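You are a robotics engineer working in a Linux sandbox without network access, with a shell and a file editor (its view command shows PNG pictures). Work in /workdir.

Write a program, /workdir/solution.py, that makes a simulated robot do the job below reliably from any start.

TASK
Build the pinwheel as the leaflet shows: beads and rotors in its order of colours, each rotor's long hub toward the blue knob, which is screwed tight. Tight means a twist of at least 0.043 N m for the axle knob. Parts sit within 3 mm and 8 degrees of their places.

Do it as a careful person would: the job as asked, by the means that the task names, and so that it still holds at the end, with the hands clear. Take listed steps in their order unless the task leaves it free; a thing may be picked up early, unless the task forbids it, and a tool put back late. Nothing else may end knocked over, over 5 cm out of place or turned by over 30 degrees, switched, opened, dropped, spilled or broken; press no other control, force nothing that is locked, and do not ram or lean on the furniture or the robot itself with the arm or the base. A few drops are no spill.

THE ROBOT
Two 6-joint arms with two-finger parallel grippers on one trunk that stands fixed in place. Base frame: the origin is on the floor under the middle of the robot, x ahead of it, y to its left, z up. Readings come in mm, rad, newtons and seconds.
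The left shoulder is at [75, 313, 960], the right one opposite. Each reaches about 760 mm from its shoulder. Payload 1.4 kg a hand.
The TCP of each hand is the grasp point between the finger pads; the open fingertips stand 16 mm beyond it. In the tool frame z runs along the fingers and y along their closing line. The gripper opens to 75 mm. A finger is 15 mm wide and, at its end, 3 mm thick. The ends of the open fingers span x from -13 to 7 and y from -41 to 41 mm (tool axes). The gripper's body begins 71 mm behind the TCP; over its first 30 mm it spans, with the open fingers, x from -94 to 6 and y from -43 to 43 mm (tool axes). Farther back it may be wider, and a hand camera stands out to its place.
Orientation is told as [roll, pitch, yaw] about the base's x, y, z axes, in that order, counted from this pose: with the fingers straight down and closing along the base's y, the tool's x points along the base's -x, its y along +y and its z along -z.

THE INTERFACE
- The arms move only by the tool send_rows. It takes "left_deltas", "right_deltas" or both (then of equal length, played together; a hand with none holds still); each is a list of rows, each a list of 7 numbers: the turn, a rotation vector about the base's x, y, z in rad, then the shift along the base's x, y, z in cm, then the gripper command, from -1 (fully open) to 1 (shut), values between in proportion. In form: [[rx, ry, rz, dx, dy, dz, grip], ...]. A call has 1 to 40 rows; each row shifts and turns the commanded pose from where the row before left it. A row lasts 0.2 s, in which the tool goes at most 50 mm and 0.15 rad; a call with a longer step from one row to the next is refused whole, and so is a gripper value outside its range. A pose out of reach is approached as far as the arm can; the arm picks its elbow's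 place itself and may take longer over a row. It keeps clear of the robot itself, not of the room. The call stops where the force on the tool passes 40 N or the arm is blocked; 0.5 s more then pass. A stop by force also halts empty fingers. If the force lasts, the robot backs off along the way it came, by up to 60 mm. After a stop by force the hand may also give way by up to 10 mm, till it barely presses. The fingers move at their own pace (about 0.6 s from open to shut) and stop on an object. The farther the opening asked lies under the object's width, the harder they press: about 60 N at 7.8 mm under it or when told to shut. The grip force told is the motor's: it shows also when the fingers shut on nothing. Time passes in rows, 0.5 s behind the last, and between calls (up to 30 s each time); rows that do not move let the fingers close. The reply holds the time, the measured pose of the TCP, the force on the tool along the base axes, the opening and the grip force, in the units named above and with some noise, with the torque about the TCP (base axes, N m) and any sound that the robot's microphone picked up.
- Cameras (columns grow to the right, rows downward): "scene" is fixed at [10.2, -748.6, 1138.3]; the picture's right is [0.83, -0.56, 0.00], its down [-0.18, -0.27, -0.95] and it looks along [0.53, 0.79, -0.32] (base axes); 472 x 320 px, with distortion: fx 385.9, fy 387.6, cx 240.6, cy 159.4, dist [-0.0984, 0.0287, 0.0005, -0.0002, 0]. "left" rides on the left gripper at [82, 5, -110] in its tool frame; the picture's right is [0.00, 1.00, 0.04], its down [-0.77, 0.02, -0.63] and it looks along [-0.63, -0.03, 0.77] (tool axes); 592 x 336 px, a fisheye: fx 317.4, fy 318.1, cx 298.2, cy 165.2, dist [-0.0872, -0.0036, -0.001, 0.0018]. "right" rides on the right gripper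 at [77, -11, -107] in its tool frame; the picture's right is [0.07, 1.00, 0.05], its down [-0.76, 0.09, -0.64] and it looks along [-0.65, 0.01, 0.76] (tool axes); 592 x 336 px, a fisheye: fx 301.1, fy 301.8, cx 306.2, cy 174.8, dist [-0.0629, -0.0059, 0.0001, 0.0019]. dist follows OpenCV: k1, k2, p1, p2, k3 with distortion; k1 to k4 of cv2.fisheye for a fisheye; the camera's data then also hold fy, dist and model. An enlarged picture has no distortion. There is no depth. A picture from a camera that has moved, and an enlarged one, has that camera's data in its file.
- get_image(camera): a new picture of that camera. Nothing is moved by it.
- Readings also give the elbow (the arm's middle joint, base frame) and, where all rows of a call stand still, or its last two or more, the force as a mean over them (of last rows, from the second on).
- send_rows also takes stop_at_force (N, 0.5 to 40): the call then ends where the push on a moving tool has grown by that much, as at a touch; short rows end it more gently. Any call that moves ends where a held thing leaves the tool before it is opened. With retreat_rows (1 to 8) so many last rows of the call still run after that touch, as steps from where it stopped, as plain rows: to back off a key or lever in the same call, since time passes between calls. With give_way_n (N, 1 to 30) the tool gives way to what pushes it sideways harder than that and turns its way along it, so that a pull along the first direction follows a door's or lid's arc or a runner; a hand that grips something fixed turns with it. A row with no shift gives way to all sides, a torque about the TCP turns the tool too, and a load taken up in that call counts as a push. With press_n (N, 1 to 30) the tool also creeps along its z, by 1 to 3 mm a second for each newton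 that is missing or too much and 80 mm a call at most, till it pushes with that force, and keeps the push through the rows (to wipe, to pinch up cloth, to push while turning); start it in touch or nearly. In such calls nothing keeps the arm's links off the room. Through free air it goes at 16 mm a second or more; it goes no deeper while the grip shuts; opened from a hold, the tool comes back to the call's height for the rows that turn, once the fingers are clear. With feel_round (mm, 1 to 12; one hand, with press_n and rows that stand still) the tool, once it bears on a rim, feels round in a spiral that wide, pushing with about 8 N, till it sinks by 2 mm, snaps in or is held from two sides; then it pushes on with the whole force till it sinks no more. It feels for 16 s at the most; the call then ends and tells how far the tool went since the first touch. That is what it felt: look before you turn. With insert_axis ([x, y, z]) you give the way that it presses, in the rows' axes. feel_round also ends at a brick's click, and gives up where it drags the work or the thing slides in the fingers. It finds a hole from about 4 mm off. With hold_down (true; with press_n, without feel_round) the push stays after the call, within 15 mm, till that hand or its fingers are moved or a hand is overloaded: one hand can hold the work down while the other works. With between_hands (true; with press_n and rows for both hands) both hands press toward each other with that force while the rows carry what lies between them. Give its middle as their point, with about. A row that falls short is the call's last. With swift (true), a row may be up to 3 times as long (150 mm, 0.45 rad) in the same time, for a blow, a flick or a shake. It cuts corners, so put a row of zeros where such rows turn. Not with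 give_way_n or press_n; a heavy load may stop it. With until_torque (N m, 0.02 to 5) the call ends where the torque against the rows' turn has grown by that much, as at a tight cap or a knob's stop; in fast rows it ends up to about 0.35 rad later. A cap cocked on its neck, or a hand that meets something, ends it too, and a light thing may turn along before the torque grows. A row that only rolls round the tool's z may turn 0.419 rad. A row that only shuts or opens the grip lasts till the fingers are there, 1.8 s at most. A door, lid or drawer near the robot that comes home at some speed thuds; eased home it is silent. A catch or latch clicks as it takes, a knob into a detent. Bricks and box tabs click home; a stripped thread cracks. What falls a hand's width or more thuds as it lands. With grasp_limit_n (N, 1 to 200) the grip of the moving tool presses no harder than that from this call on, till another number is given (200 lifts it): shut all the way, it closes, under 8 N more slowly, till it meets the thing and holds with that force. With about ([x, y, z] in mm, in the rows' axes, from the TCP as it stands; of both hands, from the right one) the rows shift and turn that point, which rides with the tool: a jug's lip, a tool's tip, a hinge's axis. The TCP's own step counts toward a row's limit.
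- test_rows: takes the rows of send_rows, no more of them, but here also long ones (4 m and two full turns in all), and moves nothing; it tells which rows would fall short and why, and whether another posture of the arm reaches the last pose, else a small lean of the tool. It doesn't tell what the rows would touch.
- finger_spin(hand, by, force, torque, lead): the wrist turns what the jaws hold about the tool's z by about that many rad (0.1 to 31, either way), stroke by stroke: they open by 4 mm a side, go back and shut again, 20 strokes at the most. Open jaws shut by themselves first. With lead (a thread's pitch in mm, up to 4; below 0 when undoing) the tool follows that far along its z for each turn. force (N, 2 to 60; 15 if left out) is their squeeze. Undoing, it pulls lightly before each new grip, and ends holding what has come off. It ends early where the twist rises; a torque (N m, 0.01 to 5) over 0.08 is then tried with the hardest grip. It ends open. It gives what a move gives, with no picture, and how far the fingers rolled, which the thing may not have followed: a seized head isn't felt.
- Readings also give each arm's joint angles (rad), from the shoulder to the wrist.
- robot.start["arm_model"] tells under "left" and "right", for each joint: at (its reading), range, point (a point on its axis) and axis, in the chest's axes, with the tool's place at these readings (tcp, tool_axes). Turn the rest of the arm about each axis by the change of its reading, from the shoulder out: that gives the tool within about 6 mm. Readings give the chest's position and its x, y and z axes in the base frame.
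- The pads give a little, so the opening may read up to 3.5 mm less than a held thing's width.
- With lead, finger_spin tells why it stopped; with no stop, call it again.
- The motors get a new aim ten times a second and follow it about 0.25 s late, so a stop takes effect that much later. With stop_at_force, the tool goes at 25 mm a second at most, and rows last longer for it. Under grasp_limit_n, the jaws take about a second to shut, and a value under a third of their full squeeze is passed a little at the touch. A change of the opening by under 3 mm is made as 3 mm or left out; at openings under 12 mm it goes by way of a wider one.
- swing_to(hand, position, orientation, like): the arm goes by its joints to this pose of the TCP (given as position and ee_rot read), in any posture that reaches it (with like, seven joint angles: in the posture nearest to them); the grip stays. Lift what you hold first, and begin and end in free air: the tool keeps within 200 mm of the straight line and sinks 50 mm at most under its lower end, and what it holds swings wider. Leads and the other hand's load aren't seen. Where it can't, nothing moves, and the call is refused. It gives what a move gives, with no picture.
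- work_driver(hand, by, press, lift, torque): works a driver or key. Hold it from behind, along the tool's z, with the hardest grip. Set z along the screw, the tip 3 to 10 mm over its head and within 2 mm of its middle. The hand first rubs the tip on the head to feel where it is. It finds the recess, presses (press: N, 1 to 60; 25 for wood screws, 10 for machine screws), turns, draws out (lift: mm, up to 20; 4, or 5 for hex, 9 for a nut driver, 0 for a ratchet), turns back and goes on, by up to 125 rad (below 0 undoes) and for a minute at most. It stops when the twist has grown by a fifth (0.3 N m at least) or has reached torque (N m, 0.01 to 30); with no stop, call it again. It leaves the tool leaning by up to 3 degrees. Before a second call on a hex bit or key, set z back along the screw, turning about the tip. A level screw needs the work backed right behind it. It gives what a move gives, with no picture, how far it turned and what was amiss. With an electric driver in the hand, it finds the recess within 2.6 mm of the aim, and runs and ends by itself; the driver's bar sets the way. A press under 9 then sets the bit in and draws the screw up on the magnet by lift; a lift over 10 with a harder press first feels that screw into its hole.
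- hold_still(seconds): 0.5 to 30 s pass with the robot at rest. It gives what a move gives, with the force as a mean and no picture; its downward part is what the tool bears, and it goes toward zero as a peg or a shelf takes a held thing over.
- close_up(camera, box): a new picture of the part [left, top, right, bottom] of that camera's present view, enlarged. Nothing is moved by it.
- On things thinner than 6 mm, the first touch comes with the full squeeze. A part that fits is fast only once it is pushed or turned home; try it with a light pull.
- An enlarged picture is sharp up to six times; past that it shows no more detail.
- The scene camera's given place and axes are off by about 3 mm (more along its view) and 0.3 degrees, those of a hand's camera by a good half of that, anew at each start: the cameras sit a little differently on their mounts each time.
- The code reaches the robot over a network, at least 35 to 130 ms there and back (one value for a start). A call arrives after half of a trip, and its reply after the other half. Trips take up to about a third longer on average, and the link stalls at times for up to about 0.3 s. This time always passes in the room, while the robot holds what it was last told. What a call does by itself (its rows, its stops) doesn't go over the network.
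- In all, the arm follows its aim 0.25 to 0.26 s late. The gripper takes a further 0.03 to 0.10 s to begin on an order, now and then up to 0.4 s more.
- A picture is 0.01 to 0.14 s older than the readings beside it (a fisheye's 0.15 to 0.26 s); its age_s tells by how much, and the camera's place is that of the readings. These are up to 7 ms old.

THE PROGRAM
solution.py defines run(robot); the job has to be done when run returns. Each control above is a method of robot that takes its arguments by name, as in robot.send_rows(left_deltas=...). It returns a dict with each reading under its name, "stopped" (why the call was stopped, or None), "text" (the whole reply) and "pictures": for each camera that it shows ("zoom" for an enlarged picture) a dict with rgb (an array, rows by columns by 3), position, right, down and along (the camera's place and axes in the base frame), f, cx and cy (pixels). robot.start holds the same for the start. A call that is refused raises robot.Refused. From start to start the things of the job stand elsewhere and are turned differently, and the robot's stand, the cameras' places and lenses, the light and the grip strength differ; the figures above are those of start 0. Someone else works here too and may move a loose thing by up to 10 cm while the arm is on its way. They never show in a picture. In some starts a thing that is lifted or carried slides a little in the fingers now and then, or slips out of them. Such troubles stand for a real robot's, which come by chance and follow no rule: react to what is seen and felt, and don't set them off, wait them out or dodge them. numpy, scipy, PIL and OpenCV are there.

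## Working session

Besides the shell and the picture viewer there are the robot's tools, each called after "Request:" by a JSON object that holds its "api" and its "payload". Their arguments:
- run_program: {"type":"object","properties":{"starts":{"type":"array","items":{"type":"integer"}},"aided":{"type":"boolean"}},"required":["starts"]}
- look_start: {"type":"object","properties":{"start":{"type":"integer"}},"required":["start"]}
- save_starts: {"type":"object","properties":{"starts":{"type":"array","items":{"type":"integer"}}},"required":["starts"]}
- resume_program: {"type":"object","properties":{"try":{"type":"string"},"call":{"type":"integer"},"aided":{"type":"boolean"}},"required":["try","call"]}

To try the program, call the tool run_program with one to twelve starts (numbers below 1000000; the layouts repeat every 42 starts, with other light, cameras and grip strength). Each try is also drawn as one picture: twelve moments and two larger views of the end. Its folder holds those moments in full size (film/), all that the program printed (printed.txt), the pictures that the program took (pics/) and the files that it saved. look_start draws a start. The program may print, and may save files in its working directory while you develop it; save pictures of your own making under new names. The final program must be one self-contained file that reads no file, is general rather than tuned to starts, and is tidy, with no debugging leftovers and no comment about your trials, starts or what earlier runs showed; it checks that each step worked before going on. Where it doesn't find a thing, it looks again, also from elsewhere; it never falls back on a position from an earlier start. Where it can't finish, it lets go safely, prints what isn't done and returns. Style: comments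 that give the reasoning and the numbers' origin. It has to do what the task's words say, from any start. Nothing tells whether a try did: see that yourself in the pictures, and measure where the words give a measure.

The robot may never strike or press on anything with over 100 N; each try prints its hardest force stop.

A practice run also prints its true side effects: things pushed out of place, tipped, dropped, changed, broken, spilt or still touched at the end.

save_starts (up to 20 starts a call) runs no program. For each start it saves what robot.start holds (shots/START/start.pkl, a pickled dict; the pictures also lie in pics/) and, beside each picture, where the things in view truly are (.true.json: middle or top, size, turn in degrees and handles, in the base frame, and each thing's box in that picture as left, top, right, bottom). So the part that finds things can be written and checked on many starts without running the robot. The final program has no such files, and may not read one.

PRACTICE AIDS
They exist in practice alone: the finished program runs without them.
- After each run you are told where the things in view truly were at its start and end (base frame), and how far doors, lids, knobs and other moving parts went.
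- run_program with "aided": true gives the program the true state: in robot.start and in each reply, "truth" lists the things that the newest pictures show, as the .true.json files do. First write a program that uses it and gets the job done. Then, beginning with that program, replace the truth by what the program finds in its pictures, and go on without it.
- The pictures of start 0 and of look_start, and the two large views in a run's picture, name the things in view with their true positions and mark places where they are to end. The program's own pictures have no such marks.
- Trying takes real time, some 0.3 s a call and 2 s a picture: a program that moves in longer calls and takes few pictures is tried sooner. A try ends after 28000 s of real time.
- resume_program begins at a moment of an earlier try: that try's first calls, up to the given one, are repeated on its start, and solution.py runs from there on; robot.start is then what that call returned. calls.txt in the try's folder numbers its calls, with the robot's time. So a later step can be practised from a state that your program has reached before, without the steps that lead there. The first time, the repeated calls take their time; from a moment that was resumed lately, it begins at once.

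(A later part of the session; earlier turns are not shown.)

View /workdir/v/m.png

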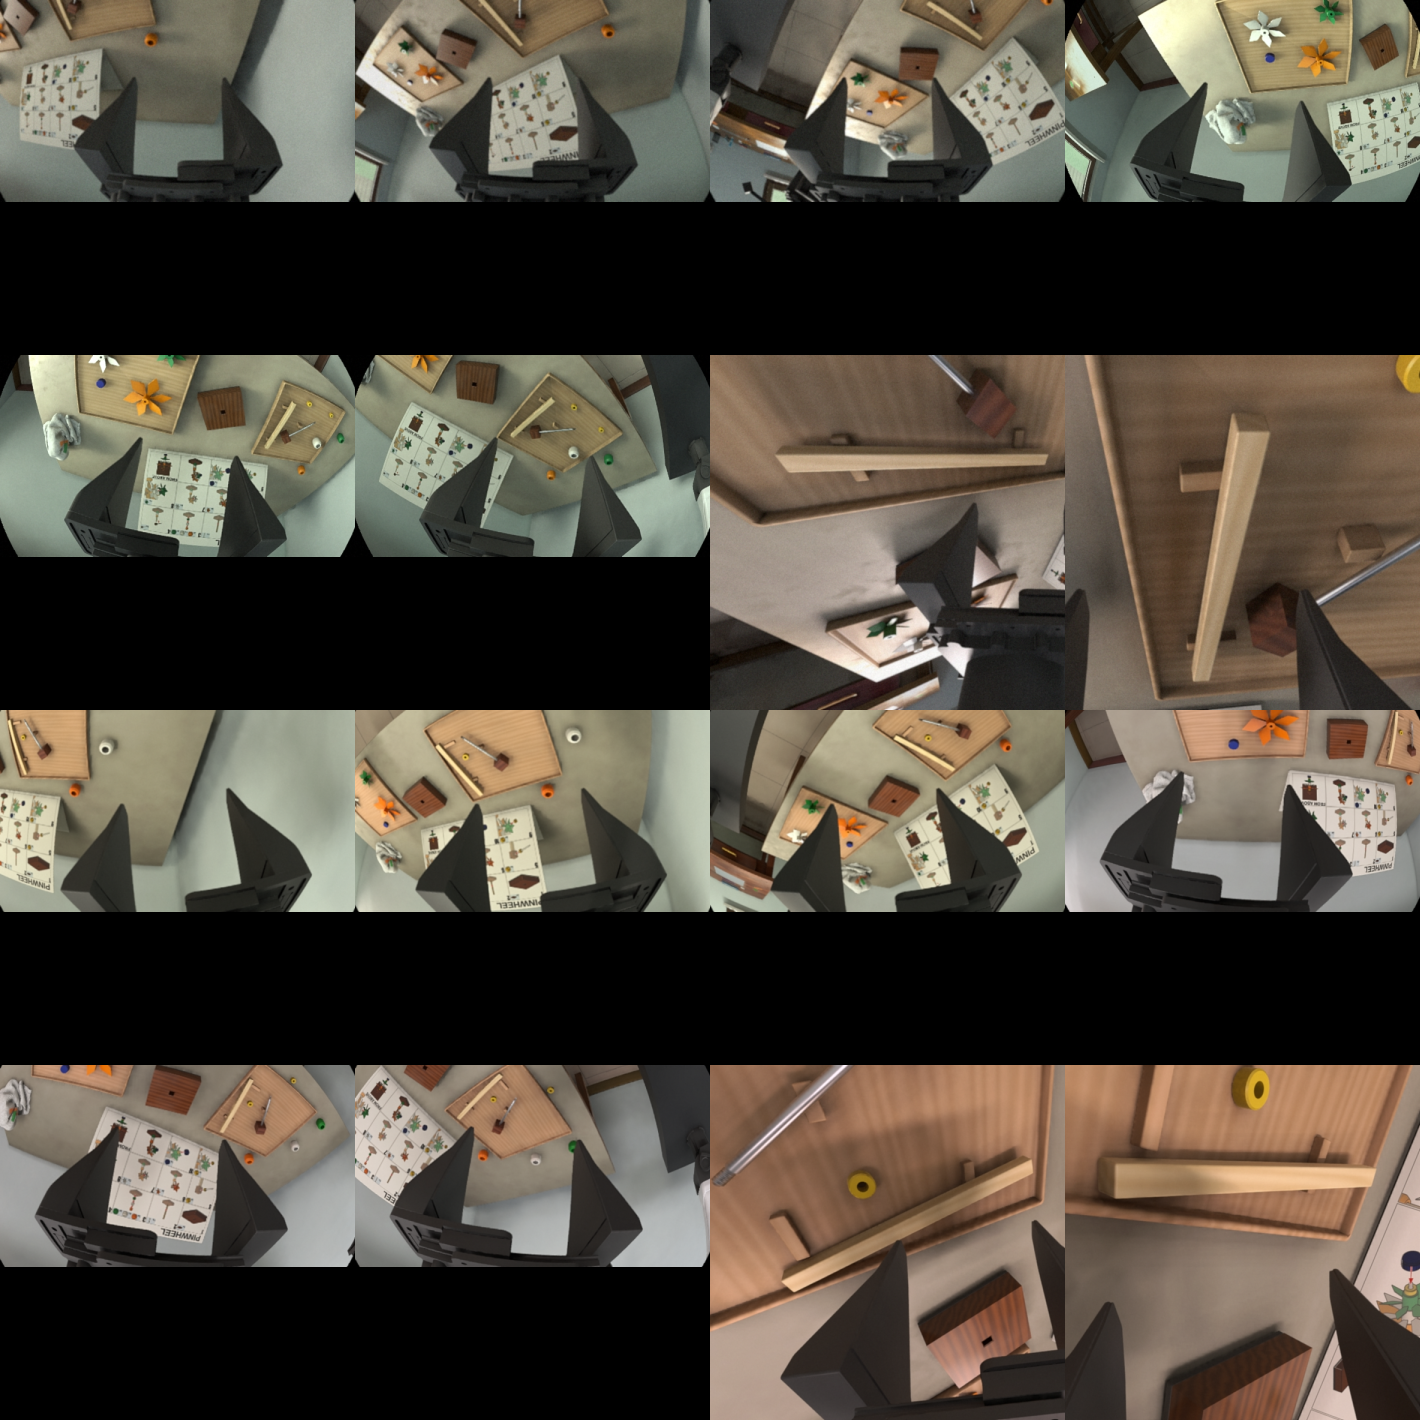

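```bash
cd /workdir && wc -l src/*.py dev/*.py tools/*.py && cat src/a_geom.py src/b_view.py
```

```text
   156 src/a_geom.py
    88 src/b_view.py
   135 src/c_fit.py
   268 src/d_things.py
   255 src/e_arm.py
   149 src/f_room.py
   132 src/g_calibrate.py
   135 src/h_handle.py
   147 src/i_join.py
    42 dev/aid.py
    12 dev/e0.py
    35 dev/e1.py
    56 dev/e2.py
    65 dev/e3.py
    16 dev/e4.py
    61 dev/e5.py
    36 dev/e6.py
    17 dev/e7.py
    22 dev/e8.py
     9 dev/e9.py
    73 dev/hooks.py
    16 dev/j1.py
    12 dev/j2.py
     8 tools/build.py
    36 tools/cal1.py
    40 tools/cal2.py
    27 tools/cal3.py
     9 tools/cal4.py
    19 tools/cal5.py
    15 tools/cam.py
    11 tools/dbg.py
     4 tools/ed.py
    32 tools/kin.py
    22 tools/lib.py
    15 tools/mont.py
    11 tools/plot.py
    45 tools/sel.py
     7 tools/truth.py
  2238 total
import copy
import itertools
import time

import cv2
import numpy as np
from scipy import ndimage
from scipy.optimize import least_squares
from scipy.spatial import ConvexHull
from scipy.spatial.transform import Rotation

X, Y, Z = np.eye(3)
DEG = np.pi / 180
RANDOM = np.random.default_rng(0)


class Trouble(Exception):
    """A step didn't work; the message says which."""


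# ---------------------------------------------------------------- geometry
# Lengths are in mm and angles in rad. Most functions also take stacks of their arguments,
# so that the planners can weigh thousands of poses at once.

def norm(v):
    return np.linalg.norm(v, axis=-1)


def unit(v):
    return v / (norm(v)[..., None] + 1e-12)


def dot(a, b):
    return (a * b).sum(-1)


def rot(axis, angle=1.0):
    vector = np.asarray(axis, float) * np.asarray(angle)[..., None]
    if vector.ndim == 1:
        return cv2.Rodrigues(vector)[0]
    return Rotation.from_rotvec(vector.reshape(-1, 3)).as_matrix().reshape(vector.shape + (3,))


def rotvec(matrix):
    return Rotation.from_matrix(matrix.reshape(-1, 3, 3)).as_rotvec().reshape(matrix.shape[:-1])


def turned(matrix, v):
    return (matrix @ np.asarray(v, float)[..., None])[..., 0]


def angle_between(a, b):
    return np.arctan2(norm(np.cross(a, b)), dot(a, b))


def turn_onto(a, b):
    """The smallest turn that takes direction a into direction b."""
    return rot(unit(np.cross(a, b)), angle_between(a, b))


def heading(v):
    return np.arctan2(v[..., 1], v[..., 0])


def direction(azimuth, elevation=0.0):
    azimuth, elevation = np.broadcast_arrays(azimuth, elevation)
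    return np.stack([np.cos(azimuth) * np.cos(elevation), np.sin(azimuth) * np.cos(elevation), np.sin(elevation)], -1)


def wrap(angle, period=2 * np.pi):
    return (angle + period / 2) % period - period / 2


def corners(low, high):
    return np.array(list(itertools.product(*zip(low, high))), float)


class Pose:
    """A frame: its axes (columns of R) and its origin p."""

    def __init__(self, R=np.eye(3), p=(0, 0, 0)):
        stack = np.broadcast_shapes(np.shape(R)[:-2], np.shape(p)[:-1])
        self.R = np.array(np.broadcast_to(R, stack + (3, 3)), float)
        self.p = np.array(np.broadcast_to(p, stack + (3,)), float)

    def __matmul__(self, other):
        return Pose(self.R @ other.R, turned(self.R, other.p) + self.p)

    def __call__(self, points):
        if np.ndim(points) == 1:
            return turned(self.R, points) + self.p
        return np.asarray(points, float) @ self.R.swapaxes(-1, -2) + self.p[..., None, :]

    def __getitem__(self, i):
        return Pose(self.R[i], self.p[i])

    x = property(lambda self: self.R[..., 0])
    y = property(lambda self: self.R[..., 1])
    z = property(lambda self: self.R[..., 2])

    def inv(self):
        back = self.R.swapaxes(-1, -2)
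        return Pose(back, -turned(back, self.p))

    def shifted(self, by):
        return Pose(self.R, self.p + by)

    def nudged(self, d):
        """Shifted by d[:3] and turned by d[3:6], both in its own axes."""
        d = np.asarray(d, float)
        return self @ Pose(rot(d[..., 3:6]), d[..., :3])

    def step_to(self, other):
        """Shift and turn that lead to the other frame, in the outer axes."""
        return np.concatenate([other.p - self.p, rotvec(other.R @ self.R.swapaxes(-1, -2))], -1)

    def stepped(self, d):
        return Pose(rot(d[..., 3:6]) @ self.R, self.p + d[..., :3])


# A solid is a convex body, kept as the planes that bound it.

def hull(points):
    return np.unique(ConvexHull(points).equations.round(4), axis=0)


def drum(radius, low, high):
    """The corners of an eight-sided prism round an upright cylinder."""
    rim = direction(np.arange(8) * 45 * DEG) * radius / np.cos(22.5 * DEG)
    return np.vstack([rim + low * Z, rim + high * Z])


class Solids:
    def __init__(self, solids):
        self.planes = np.concatenate(solids).astype(np.float32)
        self.first = np.cumsum([0] + [len(s) for s in solids[:-1]])
        self.parts = [slice(i, i + len(s)) for i, s in zip(self.first, solids)]

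    def heights(self, points):
        return self.planes[:, :3] @ points.reshape(-1, 3).T.astype(np.float32) + self.planes[:, 3:]

    def distance(self, points):
        """From the nearest solid; off a solid's corners it comes out a little short."""
        h = self.heights(points)
        return np.min([h[part].max(0) for part in self.parts], 0).reshape(points.shape[:-1])

    def hide(self, eye, points):
        """Whether the line of sight passes right through a solid before it gets to the point, or
        ends deep in one: solids are drawn generously, and may take in a neighbour's edge."""
        eye, points = np.broadcast_arrays(eye, points)
        a, b = self.heights(eye), self.heights(points)
        t = a / np.where(a == b, -1e-6, a - b)
        enters = np.maximum.reduceat(np.where(a > b, t, 0), self.first)
        leaves = np.minimum.reduceat(np.where(a > b, 1, t), self.first)
        deep = np.maximum.reduceat(b, self.first) < -3
        return ((enters < leaves) & (leaves > 0) & (leaves < 1) | deep).any(0).reshape(points.shape[:-1])


# ---------------------------------------------------------------- pictures

class View:
    """A picture with its lens and the place that we believe it was taken from."""

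    def __init__(self, picture):
        self.rgb = picture["rgb"]
        self.image = self.rgb.astype(np.float32)
        self.size = np.array(self.rgb.shape[1::-1])
        self.f = np.array([picture["f"], picture.get("fy", picture["f"])])
        self.centre = np.array([picture["cx"], picture["cy"]])
        self.lens, self.dist = picture.get("model"), picture.get("dist")
        axes = np.array([picture["right"], picture["down"], picture["along"]]).T
        self.told = Pose(Rotation.from_matrix(axes).as_matrix(), picture["position"])
        self.pose = self.told
        self.screens = []   # solids that are known to stand in the way

    def bend(self, c):
        """Points in the camera's axes to distorted, normalised picture coordinates."""
        k = self.dist
        if self.lens == "fisheye":
            r = np.hypot(c[..., 0], c[..., 1]) + 1e-9
            t = np.arctan2(r, c[..., 2])
            s = np.minimum(t, 1.4) ** 2     # the polynomial means nothing beyond the lens's rim
            return c[..., :2] * (t * (1 + s * (k[0] + s * (k[1] + s * (k[2] + s * k[3])))) / r)[..., None]
        u = c[..., :2] / np.maximum(c[..., 2:], 1e-3)
        if self.lens == "radial":           # the tangential terms stay under 0.3 px
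            s = np.minimum((u ** 2).sum(-1, keepdims=True), 1.0)
            u = u * (1 + s * (k[0] + s * (k[1] + s * k[4])))
        return u

    def project(self, points, pose=None):
        return self.bend((pose or self.pose).inv()(points)) * self.f + self.centre

    def rays(self, pixels):
        want = (np.asarray(pixels, float) - self.centre) / self.f
        r = np.linalg.norm(want, axis=-1, keepdims=True) + 1e-9
        t = np.linspace(0, 1.4, 400)
        t = np.interp(r, self.bend(np.c_[np.sin(t), 0 * t, np.cos(t)])[:, 0], t)
        return np.concatenate([want / r * np.sin(t), np.cos(t)], -1) @ self.pose.R.T

    def on_plane(self, pixels, point, normal=Z):
        d = self.rays(pixels)
        return self.pose.p + d * ((point - self.pose.p) @ normal / (d @ normal))[..., None]

    def amended(self, screen, shift=0.0):
        """A copy with one more thing in the way, and its place corrected."""
        view = copy.copy(self)
        view.pose, view.screens = self.pose.shifted(shift), self.screens + (screen.solids() if screen else [])
        return view

    def hidden(self, points):
        return Solids(self.screens).hide(self.pose.p, points) if self.screens else np.zeros(points.shape[:-1], bool)

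    def inside(self, pixels, margin=0):
        return ((pixels >= margin) & (pixels <= self.size - 1 - margin)).all(-1)

    def sample(self, pixels, image=None):
        image = self.image if image is None else image
        flat = pixels.reshape(-1, pixels.shape[-2], 2).astype(np.float32)
        out = cv2.remap(image, flat, None, cv2.INTER_LINEAR, borderMode=cv2.BORDER_REPLICATE)
        return out.reshape(pixels.shape[:-1] + image.shape[2:])


class Map:
    """A view laid flat onto a level plane, over all that the arms can reach."""

    def __init__(self, view, height, step, low=(150, -760), high=(950, 760)):
        x, y = np.meshgrid(np.arange(low[0], high[0], step), np.arange(low[1], high[1], step), indexing="ij")
        self.points, self.step = np.stack([x, y, np.full(x.shape, height)], -1), step
        pixels = view.project(self.points)
        self.colour = colour_axes(view.sample(pixels))
        self.known = view.inside(pixels, 2) & (unit(self.points - view.pose.p) @ view.pose.z > 0.5)
        self.known[self.known] = ~view.hidden(self.points[self.known])

    def mean(self, values, inner, outer):
        """Round each point, the mean of the known values between two radii."""
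        r = self.step * np.hypot(*np.mgrid[(slice(-int(outer / self.step), int(outer / self.step) + 1),) * 2])
        ring = ((r >= inner) & (r <= outer)).astype(np.float32)
        total, count = (cv2.filter2D(np.float32(v * self.known), -1, ring, borderType=cv2.BORDER_CONSTANT) for v in (values, 1))
        return np.where(count > 0.4 * ring.sum(), total / np.maximum(count, 1), np.nan)

    def peaks(self, score, least, apart):
        score = np.nan_to_num(score, nan=-np.inf)
        top = (score == ndimage.maximum_filter(score, int(2 * apart / self.step) | 1)) & (score > least)
        return self.points[top][np.argsort(-score[top])]
```

```bash
cd /workdir && cat src/c_fit.py src/d_things.py
```

```text
# ---------------------------------------------------------------- fitting outlines to pictures
#
# An outline is a list of edges. An edge is (pieces, seen, cue): pieces are short runs of five
# points each, seen tells how many of each piece's two faces look at the camera (2: a crease,
# which may be too faint to find), and cue is the way that the colour is expected to change from
# the outside to the inside (ANY: any way). Edges run anticlockwise round their inside.

ALONG = np.linspace(0.1, 0.9, 5)
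ANY, DARKER = np.zeros(3), np.array([-1.0, 0, 0])


def line(a, b, n, seen=True, cue=ANY):
    t = ((np.arange(n)[:, None] + ALONG) / n)[..., None]
    return np.asarray(a) * (1 - t) + np.asarray(b) * t, np.broadcast_to(seen, n), cue


def colour_axes(rgb):
    """Brightness, red over green and green over blue, as logarithms: shade and colour cast
    then only add a constant, and drop out of differences."""
    c = np.log(rgb + 12.0)
    return np.stack([c.mean(-1), c[..., 0] - c[..., 1], c[..., 1] - c[..., 2]], -1)


class Probe:
    """What one view shows across each piece of an outline, and how the pieces move in it
    when the parameters change (in units of their spread)."""

    def __init__(self, view, outline, x, spread, most):
        def pixels(at):
            edges = outline(at, view)
            return view.project(np.concatenate([e[0] for e in edges])), edges

        u, edges = pixels(x)
        cue = np.concatenate([np.broadcast_to(e[2], (len(e[0]), 3)) for e in edges])
        run = u[:, -1] - u[:, 0]
        seen = np.concatenate([e[1] for e in edges])
        keep = (seen > 0) & view.inside(u, 3).all(1) & (np.hypot(*run.T) > 0.5)
        keep &= ~view.hidden(np.concatenate([e[0][:, 2] for e in edges]))
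        u, cue, self.plain = u[keep], cue[keep], seen[keep] == 1
        self.u, self.normal = u, unit(run[keep]) @ np.array([[0.0, -1.0], [1.0, 0.0]])
        self.slope = np.zeros((len(u), len(x)))
        for i in np.flatnonzero(spread):
            moved = pixels(x + 0.01 * spread * np.eye(len(x))[i])[0][keep]
            self.slope[:, i] = ((moved - u)[:, 2] * self.normal).sum(1) / 0.01
        self.reach = most
        self.strength = np.zeros((len(u), 2 * most + 1))
        self.sharp = self.strength
        if not len(u):
            return
        across = np.arange(-most, most + 1)[:, None]
        rgb = view.sample(u[:, :, None] + across * self.normal[:, None, None]).mean(1)
        change = ndimage.gaussian_filter1d(colour_axes(rgb), 1.0, axis=1, order=1) * [1, 1.5, 1.5]
        size = np.linalg.norm(change, axis=2)
        agree = np.einsum("nwc,nc->nw", change, cue) / (size * np.linalg.norm(cue, axis=1)[:, None] + 1e-9)
        size = size * np.where(cue.any(1)[:, None], np.clip(4 * agree, 0, 1), 1)
        # Saturating, so that one glaring edge of something else can't outvote many faint true ones.
        self.strength = size / (size + 0.04)
        self.sharp = np.linalg.norm(ndimage.gaussian_filter1d(rgb, 1.0, axis=1, order=1), axis=2)

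    def nearest(self, width):
        """For each piece: how far off the best edge near it is (pixels), and its strength."""
        s, n = self.sharp, np.arange(len(self.u))
        offset = np.arange(1 - self.reach, self.reach)
        peak = (s[:, 1:-1] >= s[:, :-2]) & (s[:, 1:-1] > s[:, 2:])
        merit = peak * self.strength[:, 1:-1] * np.exp(-0.5 * (offset / width) ** 2)
        k = merit.argmax(1)
        a, b, c = s[n, k], s[n, k + 1], s[n, k + 2]
        fine = np.clip(0.5 * (c - a) / np.maximum(2 * b - a - c, 1e-6), -0.5, 0.5)
        return offset[k] + fine, (peak * self.strength[:, 1:-1])[n, k]


def search(probes, offset):
    """The change of parameters that lays most pieces on edges: random trials, narrowed round
    the best ones while the edges' blur is taken back."""
    strength = np.concatenate([p.strength for p in probes])
    slope = np.concatenate([p.slope for p in probes])
    reach, rows = probes[0].reach, np.arange(len(slope))
    random = np.random.default_rng(0)
    # Directions of the parameters, ranked by how many pixels they move the outline.
    _, gain, ways = np.linalg.svd(np.vstack([slope / np.sqrt(len(slope)), 1e-6 * np.eye(slope.shape[1])]),
                                  full_matrices=False)
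    best = np.zeros((1, slope.shape[1]))
    blur = max(gain[0] / 4, 1.0)
    step = np.ones(len(gain))
    for blur in np.r_[np.geomspace(blur, 1.0, 6), 1.0]:
        shape = -np.abs(np.arange(-int(2 * blur), int(2 * blur) + 1)) / (4 * blur)
        soft = ndimage.grey_dilation(strength, structure=shape[None], mode="constant")
        trials = best[random.integers(len(best), size=2500)] + (random.normal(size=(2500, len(gain))) * step) @ ways
        trials = np.vstack([best, trials])
        at = np.clip(np.rint(trials @ slope.T).astype(int) + reach, 0, 2 * reach)
        score = soft[rows, at].mean(1) - 0.004 * ((trials + offset) ** 2).sum(1)
        best = trials[np.argsort(-score)[:40]]
        step = np.minimum(0.5, 0.6 * blur / gain)
    return best[0]


class Fit:
    """Fits outline(x, view) to the views, from x = 0 with the given spread per parameter.
    Gives x, its remaining spread, and the share of the plain pieces that lie on an edge."""

    def __init__(self, outline, spread, views, start=None):
        spread = np.asarray(spread, float)
        d = np.zeros(len(spread)) if start is None else start / np.where(spread > 0, spread, 1)

        def probe(most):
            return [Probe(v, outline, d * spread, spread, most) for v in views]

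        self.x, self.spread, self.share, self.shares, self.score = d * spread, spread, 0.0, [0.0] * len(views), 0.0
        self.probes = probe(2)
        slope = np.concatenate([p.slope for p in self.probes])
        self.count = len(slope)
        if self.count < 6:
            return
        if start is None:
            most = int(np.clip(3 * np.linalg.norm(slope, axis=1).max(), 8, 200))
            for _ in range(2):
                d = d + search(probe(most), d)
        for width in (2.5, 1.5, 1.2):
            self.probes = probe(8)
            slope = np.concatenate([p.slope for p in self.probes])
            off, strength = (np.concatenate(a) for a in zip(*[p.nearest(width) for p in self.probes]))
            step = np.zeros(len(d))
            for scale in (2 * width, width, 0.6 * width, 0.5 * width):
                weight = 8 * strength / (1 + ((off - slope @ step) / scale) ** 2) ** 2
                normal = slope.T @ (slope * weight[:, None]) + np.eye(len(d))
                step = np.linalg.solve(normal, slope.T @ (weight * off) - d)
            d = d + step
        on_edge = (np.abs(off - slope @ step) < 1.2) & (strength > 0.2)
        self.x, self.spread = d * spread, spread * np.sqrt(np.diag(np.linalg.inv(normal)))
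        self.on_edge = np.split(on_edge, np.cumsum([len(p.u) for p in self.probes])[:-1])
        self.shares = [hit[p.plain].sum() / max(p.plain.sum(), 6) for hit, p in zip(self.on_edge, self.probes)]
        plain = np.concatenate([p.plain for p in self.probes])
        self.share, self.score = on_edge[plain].sum() / max(plain.sum(), 6), (on_edge * strength).sum() / max(len(on_edge), 1)


# ---------------------------------------------------------------- the things
# Sizes are measured from close-ups, for a kit of scale 1; the kit's real scale comes out of the
# calibration. Each part's origin is the middle of the face that goes on first, with z
# pointing into the part, so every part is fitted by a move along its own -z.

# How a colour differs from its likely surroundings, in the terms of colour_axes.
CUES = {"green": (0, -1, 0.2), "orange": (0, 1, 0.5), "white": (1, -0.6, -0.6), "yellow": (0, 0, 1),
        "blue": (0, -0.3, -1), "brown": (-1, 1, 0), None: (0, 0, 0)}


# How far the tool may lean in a grip at the table: one way the fingers' heels come down to it,
# the other way the camera.
LEANS = np.array([-32, -26, -20, -14, -7, 0, 10, 20, 28, 35, 41, 46]) * DEG


def lathe(pose, profile, eye, cue=ANY, n=20):
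    """The edges of a convex turned body. profile lists (radius, height) from the rim of the
    bore in the bottom round to that in the top; a radius of 0 means no bore."""
    e = pose.inv()(eye)
    r, z = np.transpose(profile)
    out, up = unit(np.c_[np.diff(z), -np.diff(r)]).T
    turn = (np.arange(n)[:, None] + ALONG) * 2 * np.pi / n
    spokes = direction(turn)
    facing = out[:, None] * (spokes[:, 2] @ e - r[:-1, None]) + (up * (e[2] - z[:-1]))[:, None] > 0
    edges = []
    for i in np.flatnonzero(r):
        ring = pose(spokes * r[i] + z[i] * Z)
        if i in (0, len(r) - 1):
            edges.append((ring, facing[-1], DARKER) if i else (ring, facing[0], -DARKER))
        else:
            edges.append((ring, 1 * facing[i] + facing[i - 1], np.outer(1.0 * facing[i] - facing[i - 1], cue)))
    for i in np.flatnonzero(np.diff(z) > 2):
        graze = (r[i] - up[i] * (e[2] - z[i]) / out[i]) / (np.hypot(e[0], e[1]) + 1e-9)
        for side in (1, -1):
            spoke = direction(heading(e) + side * np.arccos(np.clip(graze, -1, 1)))
            edges.append(line(pose(spoke * r[i] + z[i] * Z), pose(spoke * r[i + 1] + z[i + 1] * Z),
                              int(2.2 * np.sqrt(z[i + 1] - z[i])), abs(graze) < 1, side * np.array(cue)))
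    return edges


def cuboid(pose, half, height, rounding, eye, cue=ANY, across=5, up=5):
    """The edges of an upright square prism, half as wide as given."""
    h, low, high = half - rounding, rounding, height - rounding
    edges = []
    for k in range(4):
        side = pose @ Pose(rot(Z, k * np.pi / 2))
        e = side.inv()(eye)
        for a, b, n, next_face in (((h, h, high), (h, -h, high), across, Z), ((h, -h, low), (h, h, low), across, -Z),
                                   ((h, h, low), (h, h, high), up, Y)):
            facing, beyond = (e - a) @ X > 0, (e - a) @ next_face > 0
            way = 1.0 * facing - beyond
            out = rounding * unit(way * np.cross(np.subtract(b, a), e - a) if way else X + next_face)
            edges.append(line(side(a + out), side(b + out), n, 1 * facing + beyond, way * np.array(cue)))
    return edges


class Thing:
    scale = 1.0     # of the whole kit
    sides = 36      # as good as round
    squeeze = 30    # N
    colour = None
    swell = 0.0     # by what share blur and shine may change its width in a picture
    # How far it may be off its believed pose, in its own axes: where it lies, and in the fingers.
    lying_spread, held_spread = (2.5, 2.5, 0.7, 0.005, 0.005, 0), (3, 3, 3, 0.03, 0.03, 0)

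    def __init__(self, pose, colour=None):
        self.pose = pose
        self.colour = colour or self.colour
        self.cue = np.array(CUES[self.colour], float)

    def __str__(self):
        return f"{self.colour or 'wooden'} {type(self).__name__.lower()}"

    width = property(lambda self: 2 * self.radius * self.scale)

    def spins(self):
        """The turns about its z after which it fits its place as before."""
        return Pose(rot(Z, np.arange(self.sides) * 2 * np.pi / self.sides))

    def alike(self, pose):
        """The poses that mean the same as this one where it lies."""
        return pose @ self.spins()

    def resting(self):
        """Its pose when it lies ready on the origin."""
        return Pose()

    def points(self, pose=None):
        return (pose or self.pose)(np.vstack(self.bodies()) * self.scale)

    def focus(self):
        """What a close-up of it has to take in."""
        return self.pose(self.bodies()[0] * self.scale)

    def solids(self, pose=None):
        return [hull((pose or self.pose)(body * self.scale)) for body in self.bodies()]

    def fit(self, views, spread, wobble=0.0):
        """The fit of its outline, from its believed pose. Each view may be off sideways by wobble.
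        The new pose, and how far the outline lies off it in each view, are kept in the fit."""
        def shift(x, view):
            return view.pose.R[:, :2] @ x[7 + 2 * views.index(view):][:2]

        def outline(x, view):
            return self.edges(self.pose.nudged(x).shifted(shift(x, view)) @ Pose(np.diag(1 + x[6] * (X + Y))), view.pose.p)

        fit = Fit(outline, [*spread, self.swell] + [wobble] * 2 * len(views), views)
        fit.pose, fit.shifts = self.pose.nudged(fit.x), [shift(fit.x, view) for view in views]
        return fit

    def grips(self):
        """Poses of the tool in its frame, and what speaks against each. The fingers come from its
        top, leaning about their closing line, and end grip_height over its bottom."""
        x = 5 * np.sin(LEANS)
        height = self.grip_height + (6 - abs(x)) * abs(np.sin(LEANS))
        grips = Pose(rot(Y, np.pi - LEANS), np.outer(height, Z)) @ Pose(p=-np.outer(x, X) - 16 * Z)
        return grips, LEANS ** 2


class Turned(Thing):
    swell = 0.012

    def __init_subclass__(cls):
        cls.radius, cls.height = np.max(cls.profile, 0)

    def edges(self, pose, eye):
        return lathe(pose, np.array(self.profile) * self.scale, eye, self.cue)

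    def bodies(self):
        return [drum(self.radius, 0, self.height)]


class Bead(Turned):
    profile = (8.78, 0), (12.55, 0), (16.4, 6.15), (16.4, 22.8), (12.55, 28.95), (8.78, 28.95)
    grip_height = 7.0


class Spacer(Turned):
    colour = "yellow"
    profile = (3.28, 0), (6.9, 0), (7.7, 0.8), (7.7, 8.05), (6.9, 8.85), (3.28, 8.85)
    grip_height = 1.2


class Knob(Turned):
    colour = "blue"
    profile = (2.5, 0), (11.9, 0), (12.57, 1.1), (12.57, 12.3), (11.9, 13.4), (0, 13.4)
    grip_height = 2.5


class Rotor(Turned):
    profile = (3.28, 0), (8.9, 0), (9.65, 0.75), (9.65, 24.4), (8.9, 25.15), (3.28, 25.15)
    grip_height = 13.5  # just over the blades' roots
    span = 67.0     # radius over the blades; the largest until it is measured

    def edges(self, pose, eye):
        """The near end of the hub. Blades of the same colour lie behind it and hide the rest."""
        k = self.scale
        if dot(eye - pose.p, pose.z) > 0:
            pose = pose @ Pose(rot(X, np.pi), self.height * k * Z)
        return lathe(pose, np.array(self.profile) * k, eye)[:3]

    def bodies(self):
        return [drum(self.radius, 0, self.height), drum(self.span, 0, 13)]


class Stick(Thing):
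    sides, squeeze = 4, 60
    radius, height, swell = 5.75, 183.25, 0.02
    lying_spread, held_spread = (2, 2, 2.5, 0.015, 0.02, 0.01), (3, 3, 3, 0.03, 0.03, 0.02)
    standing_spread, sights = (1, 1, 0.7, 0.012, 0.012, 0.015), (-0.1, 0.6)

    def alike(self, pose):
        """With its x side up, and either end as its bottom."""
        pose = (pose @ self.spins())[(pose @ self.spins()).x[:, 2].argmax()]
        return pose @ Pose(rot(X, [0, np.pi]), [0 * Z, self.height * self.scale * Z])

    def resting(self):
        return Pose(rot(Y, -np.pi / 2), np.array([self.height / 2, 0, self.radius]) * self.scale)

    def mouth(self, pose=None):
        return (pose or self.pose) @ Pose(p=self.height * self.scale * Z)

    def edges(self, pose, eye):
        return cuboid(pose, self.radius * self.scale, self.height * self.scale, 0.7, eye, across=3, up=30)

    def bodies(self):
        return [corners((-self.radius, -self.radius, 0), (self.radius, self.radius, self.height))]

    def grips(self):
        """Across its x side, with the camera toward either end; the fingers stop short of its far side."""
        lean, end, height = (a.ravel() for a in np.meshgrid(LEANS, (0, np.pi), (55, 85, 115, 150)))
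        across = Pose(rot(Y, np.pi / 2) @ rot(Z, end), np.outer(height, Z) + np.outer(6 * abs(np.sin(lean)) - 5.3, X))
        return across @ Pose(rot(Y, np.pi - lean)) @ Pose(p=-16 * Z), lean ** 2 + abs(height - 85) / 100


class Block(Thing):
    """The axle block; its axle runs along x."""
    sides, squeeze, colour = 1, 60, "brown"
    radius, height = 12.57, 28.95
    axle_height, axle_end, grip_height = 18.6, 115.5, 7.0
    lying_spread, held_spread = (2.5, 2.5, 0.7, 0.005, 0.015, 0.02), (3, 3, 3, 0.03, 0.03, 0.02)
    standing_spread, sights = (2.5, 2, 0.7, 0.01, 0.015, 0.015), (-0.75, -0.35)
    shaft = (0, -102.9), (2.85, -102.9), (2.85, -10.5), (2.35, -9), (0, -9)
    thread = (0, -9), (2.35, -9), (2.35, -1.2), (1.3, 0), (0, 0)

    def focus(self):
        return self.points()

    def mouth(self, pose=None):
        return (pose or self.pose) @ Pose(rot(Y, np.pi / 2), np.array([self.axle_end, 0, self.axle_height]) * self.scale)

    def edges(self, pose, eye):
        k, tip = self.scale, self.mouth(pose)
        return (cuboid(pose, self.radius * k, self.height * k, 0.3, eye, self.cue)
                + lathe(tip, np.array(self.shaft) * k, eye, n=6)[-2:] + lathe(tip, np.array(self.thread) * k, eye, n=10)[2:])

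    def bodies(self):
        return [corners((-self.radius, -self.radius, 0), (self.radius, self.radius, self.height)),
                corners((0, -2.9, self.axle_height - 2.9), (self.axle_end, 2.9, self.axle_height + 2.9))]

    def grips(self):
        """By the two sides that run along the axle."""
        grips, costs = super().grips()
        twice = np.tile(np.arange(len(costs)), 2)
        return Pose(rot(Z, np.repeat([0, np.pi], len(costs)))) @ grips[twice], costs[twice]


class Foot(Thing):
    """Its origin is the mouth of its hole."""
    sides, colour = 4, "brown"
    radius, height, wood, hole = 53.0, 30.85, 24.7, 6.55
    standing_spread, sights = (2, 2, 0.3, 0.002, 0.002, 0.02), (0.25, 0.8)

    def mouth(self, pose=None):
        return pose or self.pose

    def edges(self, pose, eye):
        w, h, a = np.array([self.radius, self.wood, self.hole]) * self.scale
        edges = []
        for k in range(4):
            side = pose @ Pose(rot(Z, k * np.pi / 2))
            e = side.inv()(eye)
            edges += [line(side([w, -w, 0]), side([w, w, 0]), 12, True, ANY if e[0] > w else (-0.3, 1, 0)),
                      line(side([w, w, -h]), side([w, w, 0]), 3, e[0] > w or e[1] > w),
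                      line(side([w, -w, -h]), side([w, w, -h]), 4, e[0] > w + 30, (0, 1, 0)),
                      line(side([a, -a, 0]), side([a, a, 0]), 2, e[0] > 0, DARKER)]
        return edges

    def bodies(self):
        return [corners((-self.radius, -self.radius, -self.height), (self.radius, self.radius, 0))]


class Tray(Thing):
    """Its origin is on the table. It isn't part of the kit, and has its own size."""
    scale, floor, wall = 1.0, 5.0, 7.0

    def __init__(self, pose, radius, height):
        super().__init__(pose)
        self.radius, self.height = radius, height

    def holds(self, points):
        return np.abs(self.pose.inv()(points)[..., :2]).max(-1) < self.radius

    def bodies(self):
        rim = corners((self.radius - self.wall, -self.radius, 0), (self.radius, self.radius, self.height))
        return [rim @ rot(Z, k * np.pi / 2) for k in range(4)]
```

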